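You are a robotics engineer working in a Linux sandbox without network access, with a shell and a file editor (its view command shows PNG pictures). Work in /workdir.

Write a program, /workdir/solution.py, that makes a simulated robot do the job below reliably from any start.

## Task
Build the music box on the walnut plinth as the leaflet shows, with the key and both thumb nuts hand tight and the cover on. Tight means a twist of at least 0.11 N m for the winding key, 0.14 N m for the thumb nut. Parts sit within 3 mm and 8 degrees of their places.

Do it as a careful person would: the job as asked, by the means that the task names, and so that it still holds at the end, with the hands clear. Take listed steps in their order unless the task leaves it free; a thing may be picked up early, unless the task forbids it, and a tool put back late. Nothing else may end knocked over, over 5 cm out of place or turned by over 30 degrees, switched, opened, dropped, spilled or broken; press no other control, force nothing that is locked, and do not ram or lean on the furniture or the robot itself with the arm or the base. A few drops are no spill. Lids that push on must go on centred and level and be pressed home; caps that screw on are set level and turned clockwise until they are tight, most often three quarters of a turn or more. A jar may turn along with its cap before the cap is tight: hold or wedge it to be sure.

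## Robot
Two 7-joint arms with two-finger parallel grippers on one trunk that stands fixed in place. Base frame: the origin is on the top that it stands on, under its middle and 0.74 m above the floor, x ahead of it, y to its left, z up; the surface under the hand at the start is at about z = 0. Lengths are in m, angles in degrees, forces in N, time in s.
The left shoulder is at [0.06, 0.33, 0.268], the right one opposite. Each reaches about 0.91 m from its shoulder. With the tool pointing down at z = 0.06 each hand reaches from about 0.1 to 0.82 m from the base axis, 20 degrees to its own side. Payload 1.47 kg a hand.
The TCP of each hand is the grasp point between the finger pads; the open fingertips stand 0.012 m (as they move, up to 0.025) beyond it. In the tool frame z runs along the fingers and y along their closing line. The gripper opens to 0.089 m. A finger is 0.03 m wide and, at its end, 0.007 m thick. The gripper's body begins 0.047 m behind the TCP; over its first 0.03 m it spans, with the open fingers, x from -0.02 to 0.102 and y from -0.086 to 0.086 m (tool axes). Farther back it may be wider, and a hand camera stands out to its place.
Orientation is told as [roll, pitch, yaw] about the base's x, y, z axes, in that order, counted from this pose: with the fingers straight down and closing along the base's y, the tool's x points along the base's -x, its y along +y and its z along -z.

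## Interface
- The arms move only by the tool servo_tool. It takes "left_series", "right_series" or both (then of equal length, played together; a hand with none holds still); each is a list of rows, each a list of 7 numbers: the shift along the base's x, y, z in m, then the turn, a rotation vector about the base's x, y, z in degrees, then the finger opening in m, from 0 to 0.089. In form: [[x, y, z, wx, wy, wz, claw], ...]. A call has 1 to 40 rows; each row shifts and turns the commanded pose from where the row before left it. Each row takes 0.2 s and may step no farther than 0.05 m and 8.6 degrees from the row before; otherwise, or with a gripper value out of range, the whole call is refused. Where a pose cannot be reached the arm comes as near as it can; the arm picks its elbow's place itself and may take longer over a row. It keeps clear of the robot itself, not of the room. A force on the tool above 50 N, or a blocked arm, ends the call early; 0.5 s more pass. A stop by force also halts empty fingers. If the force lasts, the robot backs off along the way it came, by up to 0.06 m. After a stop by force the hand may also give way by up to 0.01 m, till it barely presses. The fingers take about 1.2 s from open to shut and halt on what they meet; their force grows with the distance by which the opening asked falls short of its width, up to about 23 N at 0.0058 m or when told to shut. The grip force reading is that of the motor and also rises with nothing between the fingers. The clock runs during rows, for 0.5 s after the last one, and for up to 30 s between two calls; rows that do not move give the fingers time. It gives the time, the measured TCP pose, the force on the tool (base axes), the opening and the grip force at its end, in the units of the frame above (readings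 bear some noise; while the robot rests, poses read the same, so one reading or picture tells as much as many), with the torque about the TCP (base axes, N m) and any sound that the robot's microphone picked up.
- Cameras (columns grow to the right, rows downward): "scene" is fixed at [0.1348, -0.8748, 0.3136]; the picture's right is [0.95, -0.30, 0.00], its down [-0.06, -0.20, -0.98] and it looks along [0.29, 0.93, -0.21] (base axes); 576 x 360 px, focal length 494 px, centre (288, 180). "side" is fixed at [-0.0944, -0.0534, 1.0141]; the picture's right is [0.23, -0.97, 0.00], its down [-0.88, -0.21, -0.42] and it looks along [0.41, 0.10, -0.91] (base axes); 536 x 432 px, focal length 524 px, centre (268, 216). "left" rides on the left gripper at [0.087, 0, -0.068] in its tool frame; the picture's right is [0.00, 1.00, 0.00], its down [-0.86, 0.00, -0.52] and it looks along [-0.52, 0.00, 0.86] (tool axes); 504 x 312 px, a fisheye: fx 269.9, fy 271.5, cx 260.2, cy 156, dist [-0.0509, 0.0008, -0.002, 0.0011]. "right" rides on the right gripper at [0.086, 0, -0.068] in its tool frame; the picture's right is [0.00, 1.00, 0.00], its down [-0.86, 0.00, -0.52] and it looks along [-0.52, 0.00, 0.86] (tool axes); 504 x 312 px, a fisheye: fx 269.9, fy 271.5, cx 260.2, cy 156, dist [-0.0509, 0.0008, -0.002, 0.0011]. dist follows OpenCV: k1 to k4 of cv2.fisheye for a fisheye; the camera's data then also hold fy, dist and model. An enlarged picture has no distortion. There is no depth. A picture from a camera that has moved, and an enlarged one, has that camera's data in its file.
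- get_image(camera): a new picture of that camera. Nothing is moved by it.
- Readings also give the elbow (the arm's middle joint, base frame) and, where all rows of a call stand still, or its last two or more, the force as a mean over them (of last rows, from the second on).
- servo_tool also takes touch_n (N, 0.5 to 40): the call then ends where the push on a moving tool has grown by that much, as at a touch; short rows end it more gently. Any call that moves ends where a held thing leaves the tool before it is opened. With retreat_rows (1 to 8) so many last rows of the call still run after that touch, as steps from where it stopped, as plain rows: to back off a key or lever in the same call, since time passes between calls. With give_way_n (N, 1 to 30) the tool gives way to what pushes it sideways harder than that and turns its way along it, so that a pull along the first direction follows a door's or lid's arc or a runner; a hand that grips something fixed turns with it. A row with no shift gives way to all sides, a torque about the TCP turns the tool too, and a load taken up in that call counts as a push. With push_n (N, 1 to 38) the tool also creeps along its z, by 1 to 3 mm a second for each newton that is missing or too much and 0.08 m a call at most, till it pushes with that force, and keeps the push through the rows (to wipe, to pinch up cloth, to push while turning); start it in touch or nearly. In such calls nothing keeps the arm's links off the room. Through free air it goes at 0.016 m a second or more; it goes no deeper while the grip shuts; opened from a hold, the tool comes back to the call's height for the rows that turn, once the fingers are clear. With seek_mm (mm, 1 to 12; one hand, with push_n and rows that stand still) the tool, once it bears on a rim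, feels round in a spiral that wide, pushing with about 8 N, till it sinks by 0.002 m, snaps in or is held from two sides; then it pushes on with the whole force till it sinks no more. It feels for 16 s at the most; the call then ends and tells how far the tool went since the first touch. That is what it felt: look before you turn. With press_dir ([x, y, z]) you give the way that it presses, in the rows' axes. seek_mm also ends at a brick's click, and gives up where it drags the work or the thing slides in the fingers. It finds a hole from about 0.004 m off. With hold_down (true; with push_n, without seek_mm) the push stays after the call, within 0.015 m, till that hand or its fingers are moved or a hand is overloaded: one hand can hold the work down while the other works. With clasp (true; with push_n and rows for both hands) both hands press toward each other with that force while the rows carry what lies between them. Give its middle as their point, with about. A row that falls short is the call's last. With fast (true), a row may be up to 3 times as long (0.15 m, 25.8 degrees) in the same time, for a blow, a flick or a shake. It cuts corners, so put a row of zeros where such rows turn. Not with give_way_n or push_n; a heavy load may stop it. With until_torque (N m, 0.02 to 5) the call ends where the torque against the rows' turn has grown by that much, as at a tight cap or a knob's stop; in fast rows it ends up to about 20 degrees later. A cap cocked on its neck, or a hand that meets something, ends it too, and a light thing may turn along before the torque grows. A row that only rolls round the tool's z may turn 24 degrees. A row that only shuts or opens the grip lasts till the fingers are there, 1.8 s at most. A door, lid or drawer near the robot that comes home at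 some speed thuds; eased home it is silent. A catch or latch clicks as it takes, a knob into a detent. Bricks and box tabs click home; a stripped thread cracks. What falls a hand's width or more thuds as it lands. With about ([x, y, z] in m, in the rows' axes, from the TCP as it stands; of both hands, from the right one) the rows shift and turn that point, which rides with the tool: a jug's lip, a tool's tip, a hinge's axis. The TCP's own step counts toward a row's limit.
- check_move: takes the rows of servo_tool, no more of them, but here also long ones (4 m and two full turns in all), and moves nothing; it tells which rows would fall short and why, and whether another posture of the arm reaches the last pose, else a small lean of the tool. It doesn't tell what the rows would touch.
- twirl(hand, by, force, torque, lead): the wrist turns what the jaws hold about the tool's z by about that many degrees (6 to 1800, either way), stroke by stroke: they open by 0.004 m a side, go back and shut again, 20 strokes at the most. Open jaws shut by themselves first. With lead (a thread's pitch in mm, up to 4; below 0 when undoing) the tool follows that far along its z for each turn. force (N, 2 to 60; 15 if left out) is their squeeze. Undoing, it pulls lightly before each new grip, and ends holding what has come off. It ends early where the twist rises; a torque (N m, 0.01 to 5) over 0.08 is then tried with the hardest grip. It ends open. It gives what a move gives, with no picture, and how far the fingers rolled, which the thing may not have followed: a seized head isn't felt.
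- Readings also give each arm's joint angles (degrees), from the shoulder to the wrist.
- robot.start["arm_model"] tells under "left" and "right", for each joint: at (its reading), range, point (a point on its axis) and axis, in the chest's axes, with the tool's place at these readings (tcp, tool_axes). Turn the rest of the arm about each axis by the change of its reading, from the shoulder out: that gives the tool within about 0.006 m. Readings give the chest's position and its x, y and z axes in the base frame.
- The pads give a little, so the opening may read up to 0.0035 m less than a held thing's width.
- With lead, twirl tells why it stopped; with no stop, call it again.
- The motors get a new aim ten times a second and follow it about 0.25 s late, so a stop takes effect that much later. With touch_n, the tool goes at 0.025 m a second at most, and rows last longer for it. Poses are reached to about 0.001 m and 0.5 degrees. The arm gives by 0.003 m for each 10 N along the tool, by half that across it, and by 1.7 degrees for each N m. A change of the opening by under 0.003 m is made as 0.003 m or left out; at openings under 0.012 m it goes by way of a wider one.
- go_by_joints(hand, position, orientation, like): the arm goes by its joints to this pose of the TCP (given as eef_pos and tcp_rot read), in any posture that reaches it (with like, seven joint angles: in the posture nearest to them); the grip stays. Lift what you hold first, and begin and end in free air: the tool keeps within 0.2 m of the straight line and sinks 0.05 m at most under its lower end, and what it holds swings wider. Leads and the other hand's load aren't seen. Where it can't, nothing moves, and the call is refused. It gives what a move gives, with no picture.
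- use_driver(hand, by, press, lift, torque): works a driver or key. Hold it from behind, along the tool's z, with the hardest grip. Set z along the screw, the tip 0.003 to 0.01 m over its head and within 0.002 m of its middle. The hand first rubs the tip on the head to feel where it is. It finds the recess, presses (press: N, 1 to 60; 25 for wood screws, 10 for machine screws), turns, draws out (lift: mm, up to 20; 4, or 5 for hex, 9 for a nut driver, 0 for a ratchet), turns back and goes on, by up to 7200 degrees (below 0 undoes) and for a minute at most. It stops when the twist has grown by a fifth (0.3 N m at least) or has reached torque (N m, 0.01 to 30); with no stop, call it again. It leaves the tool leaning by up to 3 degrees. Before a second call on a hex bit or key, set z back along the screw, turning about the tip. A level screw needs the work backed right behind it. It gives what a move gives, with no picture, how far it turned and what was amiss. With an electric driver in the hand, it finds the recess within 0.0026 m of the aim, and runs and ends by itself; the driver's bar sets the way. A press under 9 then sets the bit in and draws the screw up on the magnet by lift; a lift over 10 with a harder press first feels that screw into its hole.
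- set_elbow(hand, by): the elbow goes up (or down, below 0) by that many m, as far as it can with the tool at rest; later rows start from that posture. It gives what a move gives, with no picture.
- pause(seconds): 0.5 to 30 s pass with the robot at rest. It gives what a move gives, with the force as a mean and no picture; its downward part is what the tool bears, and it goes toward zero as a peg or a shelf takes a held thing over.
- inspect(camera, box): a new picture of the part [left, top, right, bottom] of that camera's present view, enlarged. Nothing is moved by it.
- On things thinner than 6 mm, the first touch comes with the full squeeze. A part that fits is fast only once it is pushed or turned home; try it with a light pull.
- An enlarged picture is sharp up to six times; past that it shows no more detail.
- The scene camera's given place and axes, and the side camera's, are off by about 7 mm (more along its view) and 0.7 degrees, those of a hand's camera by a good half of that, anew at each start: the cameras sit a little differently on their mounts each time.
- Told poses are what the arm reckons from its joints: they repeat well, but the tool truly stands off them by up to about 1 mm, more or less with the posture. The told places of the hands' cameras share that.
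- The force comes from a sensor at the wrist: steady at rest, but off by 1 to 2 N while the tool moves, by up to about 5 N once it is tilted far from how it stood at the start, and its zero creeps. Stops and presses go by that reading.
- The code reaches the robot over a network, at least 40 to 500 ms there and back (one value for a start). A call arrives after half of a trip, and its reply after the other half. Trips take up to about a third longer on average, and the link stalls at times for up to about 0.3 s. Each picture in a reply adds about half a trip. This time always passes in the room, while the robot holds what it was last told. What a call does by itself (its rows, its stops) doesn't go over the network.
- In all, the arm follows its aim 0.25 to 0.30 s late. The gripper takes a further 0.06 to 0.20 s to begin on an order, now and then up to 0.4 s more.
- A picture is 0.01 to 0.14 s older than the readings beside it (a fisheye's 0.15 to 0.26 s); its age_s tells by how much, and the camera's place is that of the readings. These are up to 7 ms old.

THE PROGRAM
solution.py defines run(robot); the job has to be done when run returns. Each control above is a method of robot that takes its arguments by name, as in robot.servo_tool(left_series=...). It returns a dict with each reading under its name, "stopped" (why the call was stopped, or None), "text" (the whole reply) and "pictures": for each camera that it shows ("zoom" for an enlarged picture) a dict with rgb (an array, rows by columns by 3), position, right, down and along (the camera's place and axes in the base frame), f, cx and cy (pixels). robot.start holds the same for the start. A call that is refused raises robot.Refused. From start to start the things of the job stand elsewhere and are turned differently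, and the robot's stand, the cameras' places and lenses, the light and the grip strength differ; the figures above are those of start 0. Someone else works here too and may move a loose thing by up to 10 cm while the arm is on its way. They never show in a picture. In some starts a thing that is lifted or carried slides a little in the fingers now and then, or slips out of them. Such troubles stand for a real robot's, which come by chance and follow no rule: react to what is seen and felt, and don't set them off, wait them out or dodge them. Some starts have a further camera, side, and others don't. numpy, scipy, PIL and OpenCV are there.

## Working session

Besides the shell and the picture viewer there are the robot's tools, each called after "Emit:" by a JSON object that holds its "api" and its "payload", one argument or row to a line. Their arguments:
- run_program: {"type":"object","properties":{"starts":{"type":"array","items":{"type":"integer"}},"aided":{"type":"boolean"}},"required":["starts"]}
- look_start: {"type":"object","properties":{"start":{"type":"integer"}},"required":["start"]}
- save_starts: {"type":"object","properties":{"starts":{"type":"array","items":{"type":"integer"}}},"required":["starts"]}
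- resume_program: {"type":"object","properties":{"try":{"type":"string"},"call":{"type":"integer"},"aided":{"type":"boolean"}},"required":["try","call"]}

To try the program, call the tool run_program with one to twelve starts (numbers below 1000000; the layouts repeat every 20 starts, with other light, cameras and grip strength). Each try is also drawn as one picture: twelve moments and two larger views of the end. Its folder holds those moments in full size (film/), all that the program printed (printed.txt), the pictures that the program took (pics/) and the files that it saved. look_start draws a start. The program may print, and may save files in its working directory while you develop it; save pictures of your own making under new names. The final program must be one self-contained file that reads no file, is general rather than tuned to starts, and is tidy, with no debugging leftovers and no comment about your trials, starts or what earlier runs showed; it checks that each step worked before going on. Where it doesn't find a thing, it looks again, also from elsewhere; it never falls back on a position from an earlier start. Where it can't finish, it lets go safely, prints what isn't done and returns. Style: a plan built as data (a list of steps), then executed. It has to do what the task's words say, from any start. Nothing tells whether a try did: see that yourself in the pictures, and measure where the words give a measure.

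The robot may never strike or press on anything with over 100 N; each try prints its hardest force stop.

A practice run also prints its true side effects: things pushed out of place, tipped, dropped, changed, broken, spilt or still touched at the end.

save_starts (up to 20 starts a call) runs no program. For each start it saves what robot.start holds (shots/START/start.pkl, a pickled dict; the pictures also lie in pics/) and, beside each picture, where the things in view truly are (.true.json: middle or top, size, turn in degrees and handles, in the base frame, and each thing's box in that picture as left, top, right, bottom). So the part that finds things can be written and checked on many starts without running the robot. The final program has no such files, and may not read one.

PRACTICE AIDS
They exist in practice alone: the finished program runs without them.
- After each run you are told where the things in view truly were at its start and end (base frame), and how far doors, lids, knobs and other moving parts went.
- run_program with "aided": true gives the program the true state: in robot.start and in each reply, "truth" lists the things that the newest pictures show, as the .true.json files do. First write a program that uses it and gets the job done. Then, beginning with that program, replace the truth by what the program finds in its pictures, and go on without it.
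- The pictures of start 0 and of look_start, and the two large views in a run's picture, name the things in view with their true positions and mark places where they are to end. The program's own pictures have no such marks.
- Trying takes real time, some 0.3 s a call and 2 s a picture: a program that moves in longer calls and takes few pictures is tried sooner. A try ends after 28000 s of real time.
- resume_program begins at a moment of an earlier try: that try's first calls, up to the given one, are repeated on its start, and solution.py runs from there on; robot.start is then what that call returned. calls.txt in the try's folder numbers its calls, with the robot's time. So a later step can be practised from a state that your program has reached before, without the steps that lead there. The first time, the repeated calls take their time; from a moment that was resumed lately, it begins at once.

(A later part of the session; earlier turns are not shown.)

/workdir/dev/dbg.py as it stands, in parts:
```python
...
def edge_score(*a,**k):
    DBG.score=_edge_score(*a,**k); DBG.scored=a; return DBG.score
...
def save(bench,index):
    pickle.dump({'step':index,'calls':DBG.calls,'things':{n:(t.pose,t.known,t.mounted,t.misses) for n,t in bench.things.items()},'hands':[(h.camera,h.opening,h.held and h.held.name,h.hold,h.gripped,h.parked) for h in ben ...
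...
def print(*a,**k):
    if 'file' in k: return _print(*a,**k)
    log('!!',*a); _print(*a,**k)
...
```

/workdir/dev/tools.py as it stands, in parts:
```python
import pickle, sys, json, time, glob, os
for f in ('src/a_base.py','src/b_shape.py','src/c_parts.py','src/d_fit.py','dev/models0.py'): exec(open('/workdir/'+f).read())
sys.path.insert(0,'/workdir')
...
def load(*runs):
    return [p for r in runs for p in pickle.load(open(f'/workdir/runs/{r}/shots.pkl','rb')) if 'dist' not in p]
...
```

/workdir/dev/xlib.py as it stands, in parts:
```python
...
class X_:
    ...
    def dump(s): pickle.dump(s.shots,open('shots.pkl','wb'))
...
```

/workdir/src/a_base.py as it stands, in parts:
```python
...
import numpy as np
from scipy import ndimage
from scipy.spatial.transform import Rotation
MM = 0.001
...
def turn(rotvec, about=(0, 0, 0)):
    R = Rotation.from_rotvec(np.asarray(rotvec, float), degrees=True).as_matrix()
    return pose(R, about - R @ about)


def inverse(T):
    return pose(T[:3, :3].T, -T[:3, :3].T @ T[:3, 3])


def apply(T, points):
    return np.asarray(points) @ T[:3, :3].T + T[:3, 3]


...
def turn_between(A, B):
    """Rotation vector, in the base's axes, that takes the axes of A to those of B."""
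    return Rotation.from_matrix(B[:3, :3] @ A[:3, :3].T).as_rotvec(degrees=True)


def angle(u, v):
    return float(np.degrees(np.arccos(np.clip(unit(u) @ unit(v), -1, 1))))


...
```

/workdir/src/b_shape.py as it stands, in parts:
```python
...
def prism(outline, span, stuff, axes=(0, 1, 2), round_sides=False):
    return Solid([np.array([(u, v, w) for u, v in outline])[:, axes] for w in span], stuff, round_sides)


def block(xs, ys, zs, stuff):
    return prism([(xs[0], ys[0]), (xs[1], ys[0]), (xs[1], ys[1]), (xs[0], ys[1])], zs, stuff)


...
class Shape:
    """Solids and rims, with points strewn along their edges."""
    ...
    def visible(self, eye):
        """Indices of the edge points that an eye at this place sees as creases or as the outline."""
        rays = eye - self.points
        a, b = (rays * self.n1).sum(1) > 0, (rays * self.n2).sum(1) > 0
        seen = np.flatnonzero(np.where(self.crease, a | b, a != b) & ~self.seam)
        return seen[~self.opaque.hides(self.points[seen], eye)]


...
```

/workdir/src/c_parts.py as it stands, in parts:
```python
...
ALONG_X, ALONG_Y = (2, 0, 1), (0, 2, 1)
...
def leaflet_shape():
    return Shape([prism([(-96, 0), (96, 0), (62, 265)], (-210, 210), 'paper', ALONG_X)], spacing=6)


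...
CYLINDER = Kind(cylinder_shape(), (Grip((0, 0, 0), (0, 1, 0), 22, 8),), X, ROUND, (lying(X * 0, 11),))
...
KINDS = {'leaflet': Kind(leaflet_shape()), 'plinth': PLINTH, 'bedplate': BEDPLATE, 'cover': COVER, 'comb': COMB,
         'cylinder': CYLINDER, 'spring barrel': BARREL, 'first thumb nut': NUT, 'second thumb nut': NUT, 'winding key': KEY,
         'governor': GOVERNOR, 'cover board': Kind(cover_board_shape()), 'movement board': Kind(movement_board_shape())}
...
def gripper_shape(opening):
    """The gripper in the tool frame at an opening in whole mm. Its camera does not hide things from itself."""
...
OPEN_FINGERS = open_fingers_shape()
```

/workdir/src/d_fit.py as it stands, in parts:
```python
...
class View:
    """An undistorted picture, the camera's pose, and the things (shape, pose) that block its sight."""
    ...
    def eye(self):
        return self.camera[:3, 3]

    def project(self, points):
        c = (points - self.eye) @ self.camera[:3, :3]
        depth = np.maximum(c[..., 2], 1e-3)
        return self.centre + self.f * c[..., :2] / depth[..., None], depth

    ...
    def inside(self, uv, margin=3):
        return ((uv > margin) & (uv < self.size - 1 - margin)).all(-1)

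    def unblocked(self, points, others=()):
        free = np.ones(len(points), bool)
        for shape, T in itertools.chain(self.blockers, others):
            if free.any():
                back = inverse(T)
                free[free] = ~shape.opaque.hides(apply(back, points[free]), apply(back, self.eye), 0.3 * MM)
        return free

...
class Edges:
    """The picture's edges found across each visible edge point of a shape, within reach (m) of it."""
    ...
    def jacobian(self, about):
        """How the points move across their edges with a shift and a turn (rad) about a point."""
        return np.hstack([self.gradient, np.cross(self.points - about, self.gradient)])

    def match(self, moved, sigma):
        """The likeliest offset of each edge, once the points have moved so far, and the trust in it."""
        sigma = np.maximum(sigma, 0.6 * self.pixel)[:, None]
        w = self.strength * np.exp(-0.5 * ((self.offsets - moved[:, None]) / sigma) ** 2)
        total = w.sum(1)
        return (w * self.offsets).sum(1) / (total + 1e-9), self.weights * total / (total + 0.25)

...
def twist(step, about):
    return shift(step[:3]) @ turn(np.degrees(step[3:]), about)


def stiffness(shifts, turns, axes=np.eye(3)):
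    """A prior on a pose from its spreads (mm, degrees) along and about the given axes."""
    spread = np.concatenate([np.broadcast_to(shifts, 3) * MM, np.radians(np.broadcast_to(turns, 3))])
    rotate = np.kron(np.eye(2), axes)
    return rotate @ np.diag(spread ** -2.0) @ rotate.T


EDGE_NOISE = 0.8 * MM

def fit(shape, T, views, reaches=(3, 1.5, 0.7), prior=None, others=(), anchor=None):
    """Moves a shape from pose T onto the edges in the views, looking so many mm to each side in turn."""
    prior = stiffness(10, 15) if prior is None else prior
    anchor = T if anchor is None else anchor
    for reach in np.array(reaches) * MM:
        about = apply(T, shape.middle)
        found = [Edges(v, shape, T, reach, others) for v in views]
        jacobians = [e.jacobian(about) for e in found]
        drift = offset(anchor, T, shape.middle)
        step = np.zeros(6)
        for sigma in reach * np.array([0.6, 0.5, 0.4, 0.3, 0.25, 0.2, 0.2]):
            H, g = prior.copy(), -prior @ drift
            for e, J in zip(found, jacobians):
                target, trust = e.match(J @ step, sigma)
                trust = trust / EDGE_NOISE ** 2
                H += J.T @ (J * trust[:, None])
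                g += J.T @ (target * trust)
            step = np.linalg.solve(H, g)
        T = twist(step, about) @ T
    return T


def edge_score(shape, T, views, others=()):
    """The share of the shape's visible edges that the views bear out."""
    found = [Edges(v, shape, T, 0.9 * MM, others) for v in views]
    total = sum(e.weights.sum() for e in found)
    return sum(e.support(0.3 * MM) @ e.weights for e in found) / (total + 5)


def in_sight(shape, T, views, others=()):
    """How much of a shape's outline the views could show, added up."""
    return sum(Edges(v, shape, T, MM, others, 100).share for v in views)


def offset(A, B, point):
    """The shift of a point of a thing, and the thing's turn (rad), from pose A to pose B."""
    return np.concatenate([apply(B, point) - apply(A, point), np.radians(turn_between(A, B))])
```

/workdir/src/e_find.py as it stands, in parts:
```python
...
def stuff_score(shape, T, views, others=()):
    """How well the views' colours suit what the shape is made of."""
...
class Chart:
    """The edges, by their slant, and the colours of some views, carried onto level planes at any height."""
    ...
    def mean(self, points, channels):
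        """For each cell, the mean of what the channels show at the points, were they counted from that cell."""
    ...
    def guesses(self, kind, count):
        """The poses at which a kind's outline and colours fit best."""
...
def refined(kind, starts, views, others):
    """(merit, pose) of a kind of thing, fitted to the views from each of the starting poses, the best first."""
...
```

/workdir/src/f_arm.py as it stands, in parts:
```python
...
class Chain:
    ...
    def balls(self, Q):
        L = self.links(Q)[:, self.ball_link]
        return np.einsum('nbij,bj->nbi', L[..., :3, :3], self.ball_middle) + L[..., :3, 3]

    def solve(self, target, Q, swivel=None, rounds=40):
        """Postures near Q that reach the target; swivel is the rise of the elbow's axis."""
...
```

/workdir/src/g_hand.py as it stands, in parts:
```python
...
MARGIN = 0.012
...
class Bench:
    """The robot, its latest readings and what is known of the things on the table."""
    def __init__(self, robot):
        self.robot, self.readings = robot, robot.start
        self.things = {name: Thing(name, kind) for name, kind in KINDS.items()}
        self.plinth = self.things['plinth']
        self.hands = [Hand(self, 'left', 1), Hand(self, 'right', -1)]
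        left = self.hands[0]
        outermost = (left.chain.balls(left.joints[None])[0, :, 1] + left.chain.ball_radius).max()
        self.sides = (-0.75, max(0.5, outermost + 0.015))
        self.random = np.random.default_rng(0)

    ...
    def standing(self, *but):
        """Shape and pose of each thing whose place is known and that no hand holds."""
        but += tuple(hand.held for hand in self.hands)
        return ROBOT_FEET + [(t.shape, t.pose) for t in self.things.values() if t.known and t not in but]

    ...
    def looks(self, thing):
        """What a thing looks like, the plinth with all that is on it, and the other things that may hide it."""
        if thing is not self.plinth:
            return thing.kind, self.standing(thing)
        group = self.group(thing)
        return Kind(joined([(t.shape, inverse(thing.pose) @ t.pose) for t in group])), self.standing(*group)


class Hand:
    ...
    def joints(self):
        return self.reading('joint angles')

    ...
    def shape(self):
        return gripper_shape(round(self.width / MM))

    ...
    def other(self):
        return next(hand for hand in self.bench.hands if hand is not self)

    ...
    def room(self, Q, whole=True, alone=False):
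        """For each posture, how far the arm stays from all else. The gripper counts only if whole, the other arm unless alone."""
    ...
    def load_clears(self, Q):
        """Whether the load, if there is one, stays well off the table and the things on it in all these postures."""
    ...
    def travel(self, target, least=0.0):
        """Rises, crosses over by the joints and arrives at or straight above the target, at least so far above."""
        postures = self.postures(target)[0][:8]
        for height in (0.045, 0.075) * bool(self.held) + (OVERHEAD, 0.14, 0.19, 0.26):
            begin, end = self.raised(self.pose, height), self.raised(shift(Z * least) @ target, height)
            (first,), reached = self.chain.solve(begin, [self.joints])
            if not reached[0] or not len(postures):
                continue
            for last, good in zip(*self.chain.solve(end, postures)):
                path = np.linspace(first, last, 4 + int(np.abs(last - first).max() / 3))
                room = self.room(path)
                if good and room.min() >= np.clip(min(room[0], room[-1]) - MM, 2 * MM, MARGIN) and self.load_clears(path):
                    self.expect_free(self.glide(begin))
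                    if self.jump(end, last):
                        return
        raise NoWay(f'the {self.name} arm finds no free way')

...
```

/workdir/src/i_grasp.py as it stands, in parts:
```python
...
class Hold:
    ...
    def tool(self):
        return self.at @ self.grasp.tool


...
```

```bash
cd /workdir; grep -E "^\[ +(1[0-9]) " runs/029_start111/log.txt | sed -E 's/ +/ /g' | cut -c1-230; grep -c REFUSED runs/029_*/log.txt; grep -B1 -m3 REFUSED runs/029_start116/log.txt | sed -E 's/ +/ /g' | cut -c1-200
```

```text
[ 11 26 23] . go_by l -> [299.9 359.6 549.9] [0.1, -0.1, -20.0] F [0.3, 0.4, -0.1] Tz 0.0 w 89.0 q [-33 -28 13 86 7 122 142] room 57 
[ 12 30 29] . servo r 9 [ 0. 0. 40. 0. 0. 0.] {'touch_n': 10} -> [ 227.5 -693.7 404.6] [-0.1, -0.1, 0.0] F [0.4, 0.1, 0.1] Tz 0.0 w 89.0 q [-72 -13 6 102 1 91 113] room -32 
[ 13 34 34] . servo r 9 [ 0. 0. 40. 0. 0. 0.] {'touch_n': 10} -> [ 227. -693.9 444.4] [-0.1, -0.1, 0.0] F [-0.1, 0.0, 0.1] Tz 0.0 w 89.0 q [-72 -11 5 93 1 98 114] room -32 
[ 14 37 36] . servo r 9 [ 0. 0. 40. 0. 0. 0.] {'touch_n': 10} -> [ 227.6 -694.1 484.5] [-0.1, -0.1, 0.0] F [0.1, 0.2, 0.3] Tz 0.0 w 89.0 q [-71 -7 5 82 1 105 114] room -32 
[ 15 41 41] . go_by l -> [ 525.1 -131.7 401.6] [-0.3, 30.1, 179.9] F [-0.6, 1.1, 0.8] Tz -0.06 w 89.0 q [ 52 22 1 68 -26 72 57] room 70 
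[ 16 43 43] . pause
[ 18 47 46] . go_by l -> [300. 360.1 549.9] [0.1, 0.1, -20.0] F [0.0, 0.0, -0.3] Tz 0.0 w 89.0 q [-32 -28 12 86 7 122 142] room 56 
[ 19 52 53] . servo r 9 [ 0. 0. 40. 0. 0. 0.] {'touch_n': 10} -> [ 226.8 -693.7 525. ] [-0.1, -0.1, 0.0] F [-0.1, -0.2, -0.1] Tz 0.0 w 89.0 q [-71 -2 5 68 0 114 114] room -32 
runs/029_start100/log.txt:0
runs/029_start101/log.txt:0
runs/029_start102/log.txt:5
runs/029_start103/log.txt:0
runs/029_start104/log.txt:0
runs/029_start105/log.txt:0
runs/029_start106/log.txt:0
runs/029_start108/log.txt:0
runs/029_start111/log.txt:40
runs/029_start113/log.txt:0
runs/029_start116/log.txt:24
runs/029_start119/log.txt:0
[ 63 118 125] . pause
[ 65 118 128] !REFUSED go_by_joints was refused: it found no way there; nothing moved
[ 66 118 129] !REFUSED go_by_joints was refused: it found no way there; nothing moved
[ 67 118 129] !REFUSED go_by_joints was refused: it found no way there; nothing moved
```

```bash
cd /workdir; head -12 runs/029_start111/log.txt | sed -E 's/ +/ /g' | cut -c1-230; for s in 116 102; do grep -B4 -m1 REFUSED runs/029_start$s/log.txt | sed -E 's/ +/ /g' | cut -c1-200; grep -A1 REFUSED runs/029_start$s/log.txt | grep -v "REFUSED\|^--" | head -3| sed -E 's/ +/ /g' | cut -c1-200; done; grep -B1 -A1 "REFUSED" runs/029_start111/log.txt | grep -v "REFUSED\|^--"| sed -E 's/ +/ /g' | cut -c1-160 | head -6
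```

```text
[ 0 0 0] == calibrating the left camera
[ 1 1 1] . pause
[ 2 1 2] CAL left 0.71 [-1.29 -4.65 4.28] [-0.06 0.14 -0.18]
[ 2 1 2] == calibrating the right camera
[ 3 4 4] . pause
[ 4 4 5] CAL right 0.73 [-6.06 -2.11 6.51] [0.17 0.03 0.04]
[ 5 8 8] . servo r 9 [ 0. 0. 40. 0. 0. 0.] {'touch_n': 10} -> [ 227.4 -693.8 285.3] [-0.2, -0.1, 0.0] F [0.3, 0.1, 0.2] Tz 0.0 w 89.0 q [-73 -15 7 123 2 72 113] room -32 
[ 6 11 11] . servo r 9 [ 0. 0. 40. 0. 0. 0.] {'touch_n': 10} -> [ 227.1 -694. 325.4] [-0.1, -0.1, 0.0] F [0.1, -0.1, -0.1] Tz -0.01 w 89.0 q [-73 -16 6 117 2 78 113] room -32 
[ 7 15 14] . servo r 9 [ 0. 0. 40. 0. 0. 0.] {'touch_n': 10} -> [ 227.2 -694.3 364.8] [-0.1, -0.1, 0.0] F [0.1, 0.0, -0.1] Tz 0.0 w 89.0 q [-72 -15 6 110 2 85 113] room -33 
[ 8 18 16] . go_by l -> [534.7 140.8 401.9] [0.1, 30.1, 120.1] F [0.5, 0.2, 0.1] Tz -0.05 w 89.0 q [-20 -12 30 108 32 65 -59] room 70 
[ 9 19 18] . pause
[ 11 26 23] . go_by l -> [299.9 359.6 549.9] [0.1, -0.1, -20.0] F [0.3, 0.4, -0.1] Tz 0.0 w 89.0 q [-33 -28 13 86 7 122 142] room 57 
[ 59 111 118] . go_by l -> [205.9 215.5 241.4] [-0.2, 0.1, 179.9] F [0.3, -0.4, 0.1] Tz 0.01 w 88.7 q [ 10 -68 19 159 17 88 16] room 70 
[ 60 113 119] . pause
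[ 62 116 124] . go_by l -> [140. 162.8 121.6] [-0.1, -14.9, 119.9] F [0.1, -0.3, 0.4] Tz 0.0 w 88.7 q [ 46 -40 18 166 12 68 -7] room 61 
[ 63 118 125] . pause
[ 65 118 128] !REFUSED go_by_joints was refused: it found no way there; nothing moved
[ 73 124 133] . servo l 3 [ 0. 0. 34. 0. 0. 0.] -> [140. 163.6 155.6] [-0.2, -14.9, 119.9] F [0.0, -0.4, 0.0] Tz 0.0 w 88.7 q [ 46 -44 17 163 11 76 -8] room 45 
[ 75 125 134] . servo l 1 [ 0. -1. 0. 0. 0. 0.] -> [139.8 161.9 155.5] [-0.2, -14.9, 119.9] F [0.1, -0.2, 0.3] Tz 0.0 w 88.7 q [ 46 -44 17 162 11 76 -7] room 47 
[ 77 127 135] . servo l 1 [0. 1. 0. 0. 0. 0.] -> [139.8 162. 155.4] [-0.1, -14.9, 119.9] F [0.2, -0.3, 0.3] Tz 0.0 w 88.7 q [ 46 -44 17 162 11 76 -7] room 47 
[ 71 122 135] . go_by l -> [252.6 73.1 118.5] [0.0, -0.1, 120.1] F [0.0, 0.2, 0.0] Tz 0.0 w 88.8 q [ 23 -22 32 155 16 45 -19] room 70 
[ 72 124 136] . pause
[ 74 127 143] . go_by l -> [142.6 152.2 121.7] [0.3, -14.8, 149.9] F [0.3, 0.0, -0.1] Tz 0.01 w 88.8 q [ 10 -53 47 164 39 80 -6] room 70 
[ 75 128 143] . pause
[ 77 128 147] !REFUSED go_by_joints was refused: it found no way there; nothing moved
[ 82 134 152] . go_by l -> [108.4 155.6 123. ] [0.2, 20.0, -60.0] F [0.1, 0.0, -0.1] Tz 0.0 w 88.8 q [ 26 -46 45 162 29 79 163] room 41 
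[ 146 339 358] . pause
[ 172 357 373] . servo l 2 [ 0. 0. 17. 0. 0. 0.] -> [ 273.7 -402.4 279. ] [0.0, 30.0, 59.9] F [0.7, -0.2, -0.5] Tz -0.09 w 89.0 q [ 66 54 3 36 22 72 -56] room 2
[ 174 358 374] . servo l 1 [ 0. 0. -1. 0. 0. 0.] -> [ 274. -402.2 277.7] [0.1, 29.9, 60.0] F [0.8, -0.4, -0.7] Tz -0.1 w 89.0 q [ 66 54 3 37 22 71 -56] room 24 
[ 182 364 378] . go_by l -> [ 273.9 -402.2 261.7] [0.1, 30.0, 60.0] F [0.7, -0.3, -0.4] Tz -0.08 w 89.0 q [ 66 52 4 43 22 68 -58] room 28 
[ 220 471 471] . pause
[ 230 480 480] . go_by l -> [ 242.1 -371.9 121.2] [0.0, -14.9, -120.0] F [0.0, -0.1, -0.7] Tz -0.01 w 89.0 q [ 63 52 16 62 -2 57 133] room 34 
```

View /workdir/runs/029_start111/film.png

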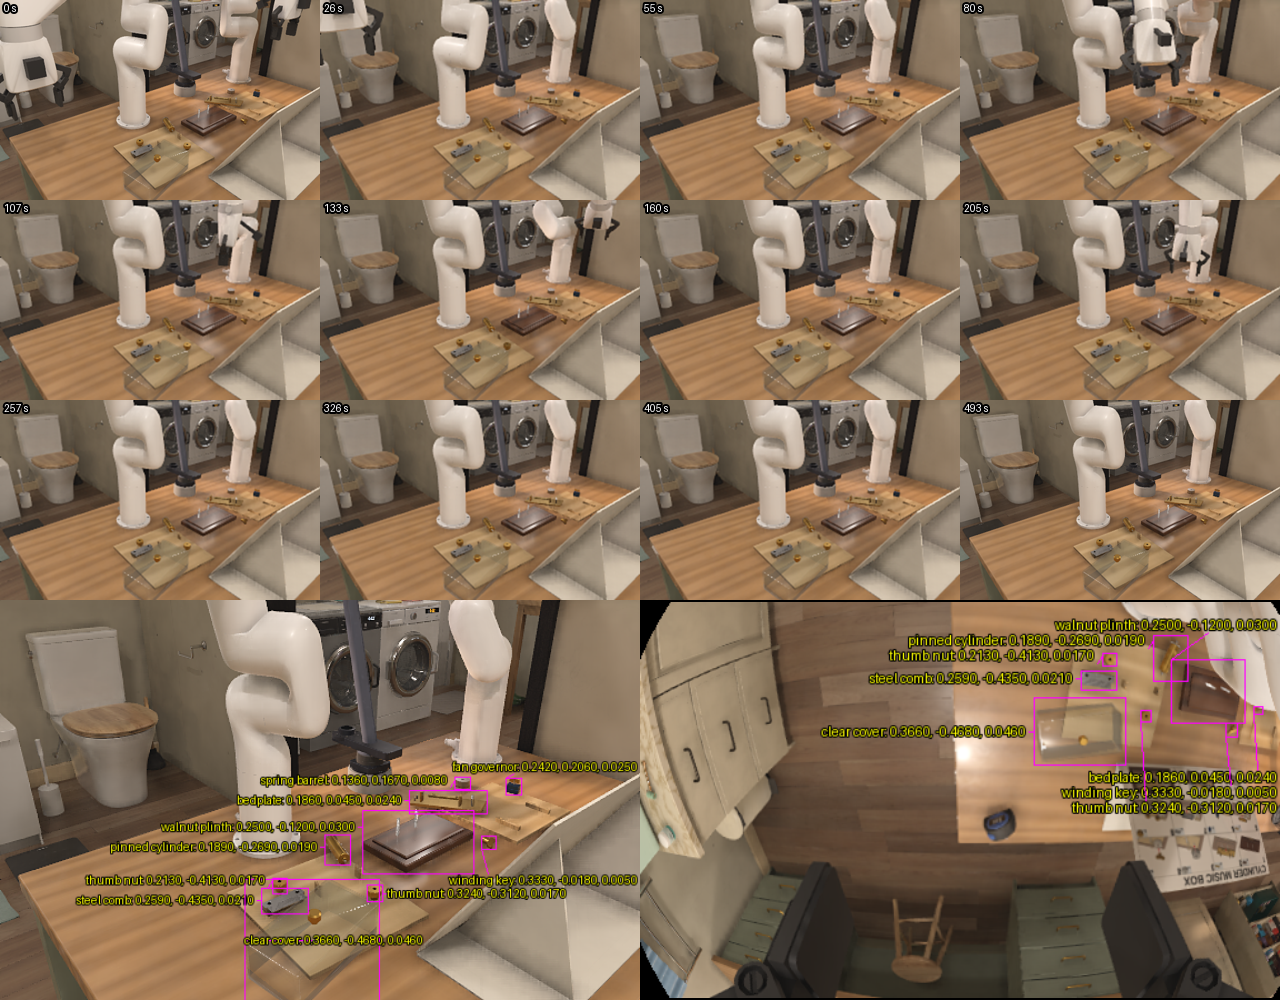

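```bash
cd /workdir; python3 - <<'E'
def sub(path,a,b,count=1):
    s=open(path).read(); assert a in s,(path,a); open(path,'w').write(s.replace(a,b,count))
sub('src/g_hand.py','''        left = self.hands[0]
        outermost = (left.chain.balls(left.joints[None])[0, :, 1] + left.chain.ball_radius).max()
        self.sides = (-0.75, max(0.5, outermost + 0.015))
''','''        left, right = ((hand.side * hand.chain.balls(hand.joints[None])[0, :, 1] + hand.chain.ball_radius).max() for hand in self.hands)
        self.sides = (-max(0.75, right + 0.015), max(0.5, left + 0.015))
''')
sub('src/g_hand.py','''                if good and room.min() >= np.clip(min(room[0], room[-1]) - MM, 2 * MM, MARGIN) and self.load_clears(path):
''','''                free = min(room[0] + (height > 0.15), room[-1]) > 3 * MM and room.min() > min(room[0] - MM, room[-1] - MM, MARGIN)
                if good and free and self.load_clears(path):
''')
E
cat > dev/ds.py <<'E'
import pickle, sys, json, time, glob, os
for f in sorted(glob.glob('/workdir/src/*.py')): exec(open(f).read())
from PIL import Image
np.set_printoptions(precision=2,suppress=True,linewidth=190)
def show(T): return f"{np.round(T[:3,3]/MM,1)} {np.round(Rotation.from_matrix(T[:3,:3]).as_euler('xyz',degrees=True),1)}"
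TRUE={'plinth':'walnut plinth','cylinder':'pinned cylinder','governor':'fan governor','comb':'steel comb','cover':'clear cover','leaflet':'music box leaflet','first thumb nut':'thumb nut','second thumb nut':'thumb nut'}
class FakeRobot:
    class Refused(Exception): pass
    def __init__(s,d): s.start=pickle.load(open(d+'/start.pkl','rb'))
class Run:
    def __init__(s,pat):
        s.dir=d=sorted(glob.glob('/workdir/runs/'+pat))[-1]; s.meta={}; pics=sorted(glob.glob(d+'/pics/*_zoom.png'),key=lambda p:int(os.path.basename(p).split('_')[0]))
        with open(d+'/views.pkl','rb') as f:
            M=[]
            while f.peek(1): M.append(pickle.load(f))
        for m,p in zip(M,pics[len(pics)-len(M):]): m['path']=p; s.meta[m['call']]=m
        if os.path.exists(d+'/sets.pkl'): s.sets=pickle.load(open(d+'/sets.pkl','rb'))
        s.truth=M[-1]['truth']
    def view(s,call):
        m=s.meta[call]; v=View(dict(m,rgb=np.array(Image.open(m['path']).convert('RGB'))),m['camera'],[(gripper_shape(w),T) for w,T,_,_ in m['hands']]); v.call=call; return v
    def views(s,calls): return [s.view(c) for c in calls]
    def bench(s,call=None):
        b=Bench(FakeRobot(s.dir))
        if call:
            for n,v in s.meta[call]['things'].items(): t=b.things[n]; t.pose,t.known,t.mounted=v
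        return b
def err(truth,t,T=None):
    T=t.pose if T is None else T
    m=apply(T,t.shape.middle if t.name!='plinth' else [0,0,.03]); c=[x for x in truth if x['name']==TRUE.get(t.name,t.name)]
    if not c: return np.zeros(3),0,0
    x=min(c,key=lambda x:np.linalg.norm(m-x['centre'])); yaw=np.degrees(np.arctan2(T[1,0],T[0,0])); k=t.kind
    per=360/(k.folds if k.axis is Z else 1); dy=0 if per<20 else (yaw-x['yaw']+per/2)%per-per/2
    return (m-x['centre'])/MM,dy,0 if k is CYLINDER else angle(T[:3,2],Z)-x['tilt']
def overlay(v,items,im=None,col=(0,255,255)):
    im=v.rgb.copy() if im is None else im
    for sh,T in items:
        i=sh.visible(apply(inverse(T),v.eye)); P=apply(T,sh.points[i]); P=P[v.unblocked(P)][::2]; uv=v.project(P)[0]
        for x,y in np.round(uv[v.inside(uv,1)]).astype(int): im[y,x]=col; im[y,x+1]=col
    return im
def sheet(ims,cols,path='/workdir/pics/t.png',scale=1):
    h=max(i.shape[0] for i in ims); w=max(i.shape[1] for i in ims); rows=-(-len(ims)//cols); S=np.zeros((rows*h,cols*w,3),np.uint8)
    for k,i in enumerate(ims): S[k//cols*h:k//cols*h+i.shape[0],k%cols*w:k%cols*w+i.shape[1]]=i if i.ndim==3 else i[...,None]
    Image.fromarray(cv2.resize(S,None,fx=scale,fy=scale,interpolation=cv2.INTER_AREA)).save(path)
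DATA=[100,101,102,103,104,105,106,108,111,113,116,119]
E
python3 - <<'E'
exec(open('/workdir/dev/ds.py').read())
ims=[]
for s in (100,103,104):
    r=Run(f'029_start{s}'); c=r.sets[0][2][:2]; b=r.bench(r.sets[1][2][0]); t=b.things['leaflet']
    ims+=[overlay(v,[(t.shape,t.pose)]) for v in r.views(c)]
sheet(ims,3,scale=0.8)
E
```

```text
(no output)
```

View /workdir/pics/t.png

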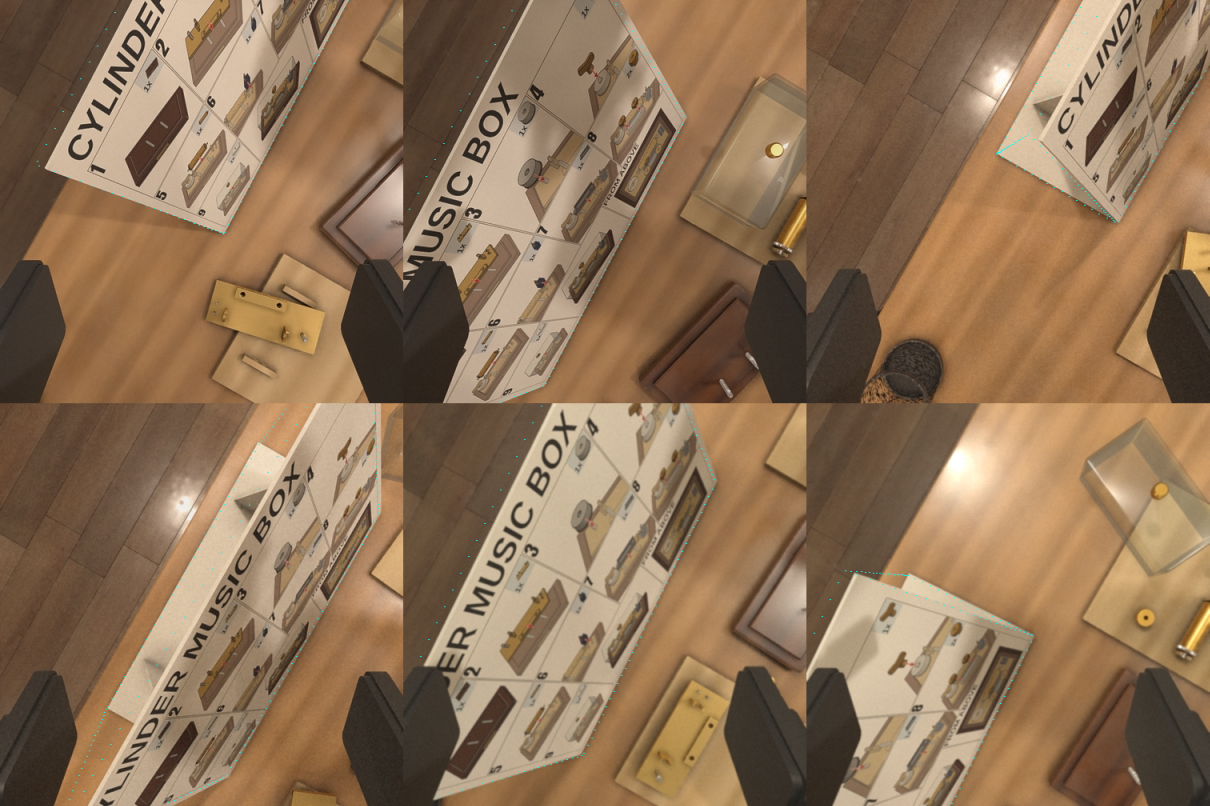

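```bash
cd /workdir; python3 - <<'E'
exec(open('/workdir/dev/ds.py').read())
S=[]
for s in (100,102,103,104,108,113):
    r=Run(f'029_start{s}'); b=r.bench(r.sets[1][2][0]); S.append((r.views(r.sets[0][2][:2]),b.things['leaflet'].pose))
def shape(top,th,h=265,base=3,front=-96):
    return Shape([block((-210,210),(-96,96),(0,base),'paper'),prism([(front,base),(front+th*1.13,base),(top+th*.88,h-th*.47),(top,h)],(-210,210),'paper',ALONG_X)],spacing=6)
def sc(**k):
    sh=shape(**k); return np.mean([edge_score(sh,fit(sh,T,V,(4,2,1.5),stiffness((2,2,.3),(.02,.02,1))),V) for V,T in S])
for top in (40,43,45,47,49,52): print(top,[round(sc(top=top,th=th),3) for th in (2,3,4.5)])
E
```

```text
40 [np.float64(0.328), np.float64(0.321), np.float64(0.327)]
43 [np.float64(0.34), np.float64(0.35), np.float64(0.351)]
45 [np.float64(0.364), np.float64(0.385), np.float64(0.353)]
47 [np.float64(0.371), np.float64(0.364), np.float64(0.379)]
49 [np.float64(0.409), np.float64(0.465), np.float64(0.523)]
52 [np.float64(0.519), np.float64(0.647), np.float64(0.585)]
```

```bash
cd /workdir; python3 - <<'E'
exec(open('/workdir/dev/ds.py').read())
S=[]
for s in (100,102,103,104,108,113):
    r=Run(f'029_start{s}'); b=r.bench(r.sets[1][2][0]); S.append((r.views(r.sets[0][2][:2]),b.things['leaflet'].pose))
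def shape(top,th,h=265,base=3,front=-96):
    return Shape([block((-210,210),(-96,96),(0,base),'paper'),prism([(front,base),(front+th*1.13,base),(top+th*.88,h-th*.47),(top,h)],(-210,210),'paper',ALONG_X)],spacing=6)
def sc(**k):
    sh=shape(**k); return round(float(np.mean([edge_score(sh,fit(sh,T,V,(4,2,1.5),stiffness((2,2,.3),(.02,.02,1))),V) for V,T in S])),3)
for top in (51,52,53,54,56): print(top,[sc(top=top,th=th) for th in (2.5,3,4)])
print([sc(top=52.5,th=3,base=b) for b in (1,2,3,5)])
E
```

```text
51 [0.541, 0.564, 0.563]
52 [0.574, 0.647, 0.636]
53 [0.635, 0.688, 0.654]
54 [0.625, 0.666, 0.61]
56 [0.586, 0.618, 0.54]
[0.647, 0.666, 0.677, 0.686]
```

```bash
cd /workdir; python3 - <<'E'
def sub(path,a,b,count=1):
    s=open(path).read(); assert a in s,(path,a); open(path,'w').write(s.replace(a,b,count))
sub('src/c_parts.py',"""    return Shape([prism([(-96, 0), (96, 0), (62, 265)], (-210, 210), 'paper', ALONG_X)], spacing=6)""",
"""    sheet = prism([(-96, 4), (-92.3, 4), (56.2, 263.5), (53.3, 265)], (-210, 210), 'paper', ALONG_X)
    return Shape([block((-210, 210), (-96, 96), (0, 4), 'paper'), sheet], spacing=4)""")
E
cat > dev/s1.py <<'E'
exec(open('/workdir/dev/ds.py').read())
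out=[]
for s in map(int,sys.argv[2:]):
    r=Run(f'029_start{s}')
    for tag,n,calls in r.sets:
        if tag!='study': continue
        b=r.bench(calls[0]); t=b.things[n]; V=r.views(calls); kind,others=b.looks(t); C=Chart(V)
        cand=refined(kind,[t.pose]+C.guesses(kind,3),V,others); cand+=refined(kind,[cand[0][1]@l for l in kind.lookalikes],V,others)
        for m,T in cand:
            E=[Edges(v,kind.shape,T,0.9*MM,others) for v in V]; d,dy,dt=err(r.truth,t,T)
            out.append(dict(s=s,n=n,m=m,T=T,d=d,dy=dy,dt=dt,edge=edge_score(kind.shape,T,V,others),col=stuff_score(kind.shape,T,V,others),sight=sum(e.share for e in E),
              length=sum(kind.shape.weights[kind.shape.visible(apply(inverse(T),v.eye))].sum() for v in V)/2))
pickle.dump(out,open(sys.argv[1],'wb'))
E
(OMP_NUM_THREADS=1 python3 dev/s1.py /tmp/a.pkl 100 101 102 103 104 105 &  OMP_NUM_THREADS=1 python3 dev/s1.py /tmp/b.pkl 106 108 111 113 116 119; wait) 2>&1 | tail; cat > dev/s2.py <<'E'
import pickle,numpy as np,collections
O=pickle.load(open('/tmp/a.pkl','rb'))+pickle.load(open('/tmp/b.pkl','rb')); G=collections.defaultdict(lambda:collections.defaultdict(list))
for o in O: G[o['n'].split()[-1]][o['s'],o['n']].append(o)
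for n,g in G.items():
    T=[];F=[];rat=[];bad=[]
    for k,c in g.items():
        good=[o for o in c if np.linalg.norm(o['d'])<3.5 and abs(o['dy'])<8 and abs(o['dt'])<6]; wrong=[o for o in c if np.linalg.norm(o['d'])>5 or abs(o['dy'])>20 or abs(o['dt'])>20]
        if not good: bad.append((k[0],'none',*[np.round(max(c,key=lambda o:o['m'])[x],1) for x in('m','d','dy','dt')])); continue
        a=max(good,key=lambda o:o['m']); T.append(a)
        if wrong:
            w=max(wrong,key=lambda o:o['m']); F.append(w)
            if w['m']>0.85*a['m']: bad.append((k[0],'%.2f/%d vs %.2f/%d dy %d dt %d'%(a['m'],a['length'],w['m'],w['length'],w['dy'],w['dt'])))
    f=lambda L,x:'%.2f-%.2f'%(min(o[x] for o in L),max(o[x] for o in L))
    print(n,'true m',f(T,'m'),'edge',f(T,'edge'),'col',f(T,'col'),'sight',f(T,'sight'),'dz %.1f+-%.1f'%(np.mean([o['d'][2] for o in T]),np.std([o['d'][2] for o in T])),'| false',f(F,'m'),bad)
E
python3 dev/s2.py
```

```text
plinth true m 0.28-0.51 edge 0.35-0.62 col 0.49-0.82 sight 2.00-2.00 dz -1.0+-0.7 | false 0.27-0.46 [(100, '0.46/1263 vs 0.40/1262 dy 179 dt 0'), (101, '0.41/1280 vs 0.36/1289 dy -179 dt 0'), (102, '0.40/1311 vs 0.37/1318 dy 179 dt 0'), (103, '0.41/1304 vs 0.39/1305 dy -179 dt 0'), (104, '0.33/1318 vs 0.28/1318 dy 179 dt 0'), (105, '0.28/1306 vs 0.27/1318 dy -179 dt 0'), (106, '0.46/1333 vs 0.41/1337 dy -179 dt 0'), (108, '0.40/1279 vs 0.35/1289 dy -179 dt 0'), (111, '0.51/1279 vs 0.46/1290 dy -179 dt 0'), (119, '0.36/1336 vs 0.32/1341 dy 179 dt 0')]
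bedplate true m 0.49-0.66 edge 0.52-0.69 col 0.80-0.96 sight 1.86-2.00 dz -0.8+-0.4 | false 0.27-0.64 [(100, '0.66/1128 vs 0.64/574 dy 0 dt 165'), (101, '0.49/1053 vs 0.56/543 dy 179 dt 176'), (103, '0.58/1164 vs 0.52/599 dy 179 dt 179'), (116, '0.64/1140 vs 0.62/569 dy 0 dt 165')]
barrel true m 0.30-0.66 edge 0.52-0.71 col 0.17-0.89 sight 1.68-2.00 dz -0.6+-0.4 | false 0.15-0.36 []
key true m 0.65-0.77 edge 0.65-0.77 col 0.87-0.99 sight 1.76-2.00 dz -0.2+-0.7 | false 0.12-0.45 []
governor true m 0.49-0.71 edge 0.51-0.76 col 0.71-0.93 sight 1.74-2.00 dz -0.6+-0.4 | false 0.20-0.53 [(108, '0.49/436 vs 0.53/530 dy 0 dt 1'), (116, 'none', np.float64(0.6), array([ 0.2, -0.2, -0.9]), np.float64(17.5), np.float64(-0.3))]
cylinder true m 0.40-0.58 edge 0.44-0.59 col 0.84-0.96 sight 1.79-2.00 dz -0.9+-1.2 | false 0.32-0.42 [(108, '0.47/451 vs 0.41/471 dy 179 dt 0')]
comb true m 0.52-0.68 edge 0.54-0.70 col 0.86-0.98 sight 1.82-2.00 dz -0.8+-1.1 | false 0.37-0.44 []
nut true m 0.48-0.77 edge 0.50-0.84 col 0.73-0.99 sight 1.85-2.00 dz -0.8+-1.0 | false 0.17-0.36 [(108, 'none', np.float64(0.4), array([0.6, 0.2, 2. ]), np.int64(0), np.float64(6.9))]
cover true m 0.32-0.54 edge 0.37-0.55 col 0.78-0.99 sight 1.24-2.00 dz -1.6+-1.2 | false 0.06-0.30 [(105, 'none', np.float64(0.3), array([-1.5, -0.2, -4.2]), np.float64(-0.4), np.float64(0.8))]
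```

```bash
cd /workdir; python3 - <<'E'
exec(open('/workdir/dev/ds.py').read())
O=pickle.load(open('/tmp/a.pkl','rb'))+pickle.load(open('/tmp/b.pkl','rb'))
for s in DATA:
    r=Run(f'029_start{s}'); row=[]
    for tag,n,calls in r.sets:
        if tag=='study':
            c=[o for o in O if o['s']==s and o['n']==n and abs(o['dt'])<20]; o=max(c,key=lambda o:o['m']); row.append('%s%s%5.1f'%(n.split()[-1][:3],r.meta[calls[0]]['hand'][0].upper(),o['d'][2]))
    print(s,*row)
ims=[]
for s,n in ((105,'plinth'),(108,'governor'),(108,'first thumb nut'),(105,'cover')):
    r=Run(f'029_start{s}'); calls=[c for t,m,c in r.sets if t=='study' and m==n][0]; o=max([o for o in O if o['s']==s and o['n']==n],key=lambda o:o['m'])
    ims+=[overlay(v,[(KINDS[n].shape,o['T'])]) for v in r.views(calls)]
sheet(ims,4,scale=0.7)
E
```

```text
100 pliL -1.2 bedL -0.7 barL -1.1 keyL -0.3 govL -0.8 cylR -1.4 comR -1.9 nutR -1.1 nutR -1.8 covR -2.3
101 pliL -0.8 bedL -1.5 barL -0.3 keyL -0.6 govL -0.5 cylR -0.8 comR -0.6 nutR -0.5 nutR -0.3 covR -1.6
102 pliL -0.4 bedL -0.2 barL -0.6 keyL -0.0 govL -0.3 cylR -1.7 comR -1.5 nutR -1.5 nutR -1.3 covR -2.8
103 pliR -0.6 bedR -0.4 barL -0.3 keyL  1.4 govL -0.9 cylR -0.9 comR -0.6 nutR -0.2 nutR -0.4 covR -0.7
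104 pliL -1.2 bedL -1.6 barL -1.1 keyL -0.9 govL -0.8 cylR -1.6 comR -1.4 nutR -1.1 nutR -1.1 covR -2.0
105 pliR -2.7 bedL -0.7 barL -0.3 keyL -0.2 govL -0.3 cylR -2.9 comR -2.2 nutR -1.8 nutR -2.2 covR -4.2
106 pliR -0.8 bedL -0.8 barL -0.6 keyL  0.2 govL -1.0 cylR -0.3 comR -0.5 nutR -0.3 nutR -0.8 covR -1.6
108 pliL -0.7 bedL -1.4 barL -0.5 keyL -0.7 govL -5.3 cylR  2.1 comR  2.3 nutR  2.2 nutR  2.0 covR  1.4
111 pliL -0.1 bedL -0.4 barL -0.1 keyL  0.6 govL -0.1 cylL  0.0 comL  0.3 nutL  0.6 nutL  0.9
113 pliL -0.7 bedL -0.8 barL -0.5 keyL -0.4 govL -0.4 cylL -0.7 comR -0.8 nutR -0.8 nutR -0.5 covR -1.4
116 pliL -0.6 bedL -0.8 barL -1.4 keyL -0.3 govL -0.9 cylR -1.5 comR -1.4 nutR -1.4 nutR -0.9 covR -2.6
119 pliR -2.0 bedL -0.9 barL -0.6 keyL -1.2 govL -0.5 cylR -1.7 comR -1.5 nutR -1.4 nutR -1.7 covR -2.8
```

View /workdir/pics/t.png

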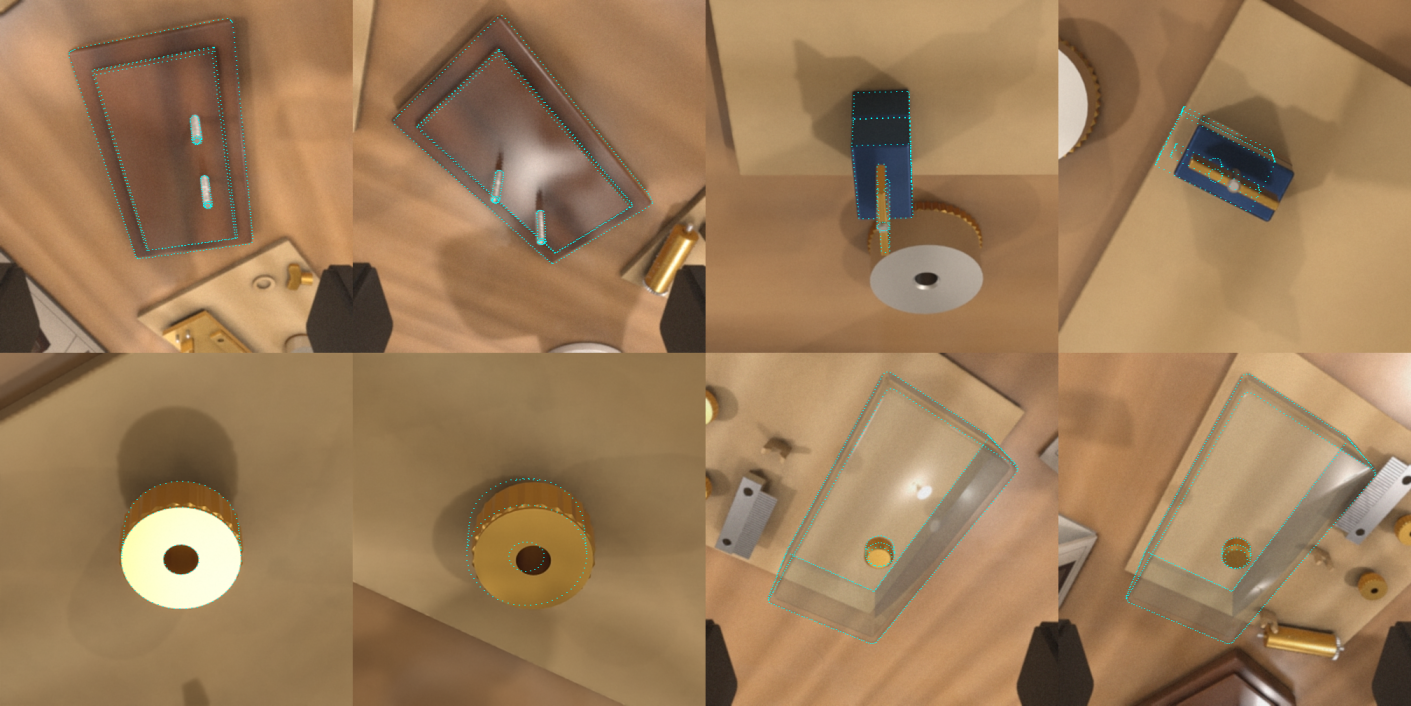

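```bash
cd /workdir; python3 - <<'E'
s=open('src/d_fit.py').read()
a=s.index('def fit(shape'); b=s.index('def edge_score')
s=s[:a]+'''def best_step(found, jacobians, prior, drift, reach):
    """The change of some unknowns that brings the edge points nearest to the edges found."""
    step = np.zeros(len(prior))
    for sigma in reach * np.array([0.6, 0.5, 0.4, 0.3, 0.25, 0.2, 0.2]):
        H, g = prior.copy(), -prior @ drift
        for edges, J in zip(found, jacobians):
            target, trust = edges.match(J @ step, sigma)
            trust = trust / EDGE_NOISE ** 2
            H += J.T @ (J * trust[:, None])
            g += J.T @ (target * trust)
        step = np.linalg.solve(H, g)
    return step


def fit(shape, T, views, reaches, prior, others=()):
    """Moves a shape from pose T onto the edges in the views, looking so many mm to each side in turn."""
    anchor = T
    for reach in np.array(reaches) * MM:
        about = apply(T, shape.middle)
        found = [Edges(view, shape, T, reach, others) for view in views]
        step = best_step(found, [edges.jacobian(about) for edges in found], prior, offset(anchor, T, shape.middle), reach)
        T = twist(step, about) @ T
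    return T


def fit_camera(sights, others):
    """Moves a camera on its mount, and some shapes, until all its views agree; tells the move in the camera's axes.

    A sight is a shape, its pose, the prior on that and the views that show it."""
    shapes, poses, priors, views = map(list, zip(*sights))
    prior, moved = linalg.block_diag(stiffness(3, 0.5), *priors), np.eye(4)
    for reach in np.array((6, 4, 3, 2, 1.5, 1, 1)) * MM:
        found, jacobians, middles = [], [], [apply(T, shape.middle) for shape, T in zip(shapes, poses)]
        for k, (shape, T) in enumerate(zip(shapes, poses)):
            for view in views[k]:
                found.append(Edges(view, shape, T, reach, [other for other in others if other[0] is not shape]))
                J = np.zeros((len(found[-1].points), len(prior)))
                J[:, :6] = -found[-1].jacobian(view.eye) @ np.kron(np.eye(2), view.camera[:3, :3])
                J[:, 6 * k + 6:6 * k + 12] = found[-1].jacobian(middles[k])
                jacobians.append(J)
        steps = best_step(found, jacobians, prior, np.zeros(len(prior)), reach).reshape(-1, 6)
        poses = [twist(step, middle) @ T for step, middle, T in zip(steps[1:], middles, poses)]
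        moved = moved @ twist(steps[0], np.zeros(3))
        for view in set().union(*views):
            view.camera = view.camera @ twist(steps[0], np.zeros(3))
    return moved


'''+s[b:]
open('src/d_fit.py','w').write(s)
s=open('src/a_base.py').read().replace('from scipy import ndimage','from scipy import linalg, ndimage'); open('src/a_base.py','w').write(s)
E
cat > dev/s3.py <<'E'
exec(open('/workdir/dev/ds.py').read())
def prior_of(kind): return stiffness(5, 8) if kind.grips else stiffness((5, 5, 0.3), (0.02, 0.02, 6))
for s in map(int,sys.argv[1:]):
    r=Run(f'029_start{s}')
    for hi,h in enumerate(('left','right')):
        c0=sorted(r.meta)[hi]; tool=r.meta[c0]['hands'][hi][1]
        mine=[(t,n,c) for t,n,c in r.sets[1:] if r.meta[c[0]]['hand']==h]
        if not mine: continue
        cal=inverse(r.meta[mine[0][2][0]]['hands'][hi][1])@r.meta[mine[0][2][0]]['camera']
        def fingers():
            v=r.view(c0); v.blockers=[]; v.camera=tool@cal; return (OPEN_FINGERS,tool,stiffness(1e-3,1e-3),[v])
        b=r.bench(mine[-1][2][0]); V=r.views([x for t,n,c in mine if t=='round' for x in c]); res={}
        sights=[fingers()]
        for t in b.things.values():
            oth=b.standing(t)
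            if t.name!='leaflet' and in_sight(t.shape,t.pose,V,oth)>1:
                m,T=refined(t.kind,[t.pose],V,oth)[0]; sights.append((t.shape,T,prior_of(t.kind),V))
        res['none']=np.eye(4); res['far']=fit_camera(sights,b.standing())
        sights=[fingers()]
        for t,n,c in mine:
            if t=='study' and n!='cover': W=r.views(c); th=b.things[n]; sights.append((th.shape,refined(th.kind,[th.pose],W,b.standing(th))[0][1],prior_of(th.kind),W))
        res['near']=fit_camera(sights,b.standing()); line=f'{s}{h[0]} '
        for k,M in res.items():
            dz=[];ms=[]
            for t,n,c in mine:
                if t=='study' and n not in('cover','plinth'):
                    W=r.views(c); th=b.things[n]
                    for v in W: v.camera=v.camera@M
                    m,T=refined(th.kind,[th.pose],W,b.standing(th))[0]; d=err(r.truth,th,T)[0]
                    if np.linalg.norm(d)<5: dz.append(d[2]); ms.append(m)
            line+=f"| {k} {np.round(turn_between(np.eye(4),M),2) if k!='none' else ''} dz {np.mean(dz):.1f} m {np.mean(ms):.2f} "
        print(line,flush=True)
E
export OMP_NUM_THREADS=1; (python3 dev/s3.py 100 102 105 >/tmp/1 &  python3 dev/s3.py 108 119 103 >/tmp/2; wait) 2>&1 | tail; cat /tmp/1 /tmp/2
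```

```text
100l | none  dz -0.7 m 0.62 | far [-0.22 -0.01  0.06] dz -0.1 m 0.62 | near [-0.08 -0.1   0.15] dz -0.5 m 0.62 
100r | none  dz -1.5 m 0.56 | far [-0.35  0.04 -0.34] dz -0.5 m 0.51 | near [-0.25  0.28 -0.11] dz -0.8 m 0.63 
102l | none  dz -0.3 m 0.56 | far [-0.06  0.17 -0.16] dz -0.1 m 0.57 | near [ 0.02  0.15 -0.06] dz -0.3 m 0.58 
102r | none  dz -1.5 m 0.57 | far [-0.25  0.17  0.07] dz -0.5 m 0.64 | near [-0.25  0.22 -0.04] dz -0.6 m 0.64 
105l | none  dz -0.4 m 0.65 | far [-0.03  0.04 -0.07] dz -0.2 m 0.65 | near [-0.   -0.01  0.01] dz -0.3 m 0.65 
105r | none  dz -2.3 m 0.59 | far [-0.61  0.41 -0.25] dz -0.1 m 0.54 | near [-0.52  0.14 -0.12] dz -0.8 m 0.60 
108l | none  dz -1.0 m 0.56 | far [-0.19 -0.12 -0.04] dz -0.0 m 0.62 | near [-0.21 -0.24  0.16] dz -0.2 m 0.62 
108r | none  dz 2.2 m 0.46 | far [-0.02 -0.33 -0.25] dz -0.5 m 0.64 | near [-0.   -0.12 -0.43] dz -0.5 m 0.65 
119l | none  dz -0.8 m 0.63 | far [-0.19 -0.08  0.01] dz -0.3 m 0.63 | near [-0.13  0.01 -0.03] dz -0.3 m 0.63 
119r | none  dz -1.5 m 0.51 | far [-0.4   0.16 -0.11] dz -0.4 m 0.57 | near [-0.43  0.    0.14] dz 0.1 m 0.58 
103l | none  dz 0.2 m 0.55 | far [-0.1  -0.03 -0.15] dz 0.0 m 0.54 | near [ 0.17  0.42 -0.72] dz -0.4 m 0.57 
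103r | none  dz -0.5 m 0.60 | far [-0.06  0.03 -0.09] dz 0.2 m 0.57 | near [-0.15  0.01  0.12] dz 0.0 m 0.62 
```

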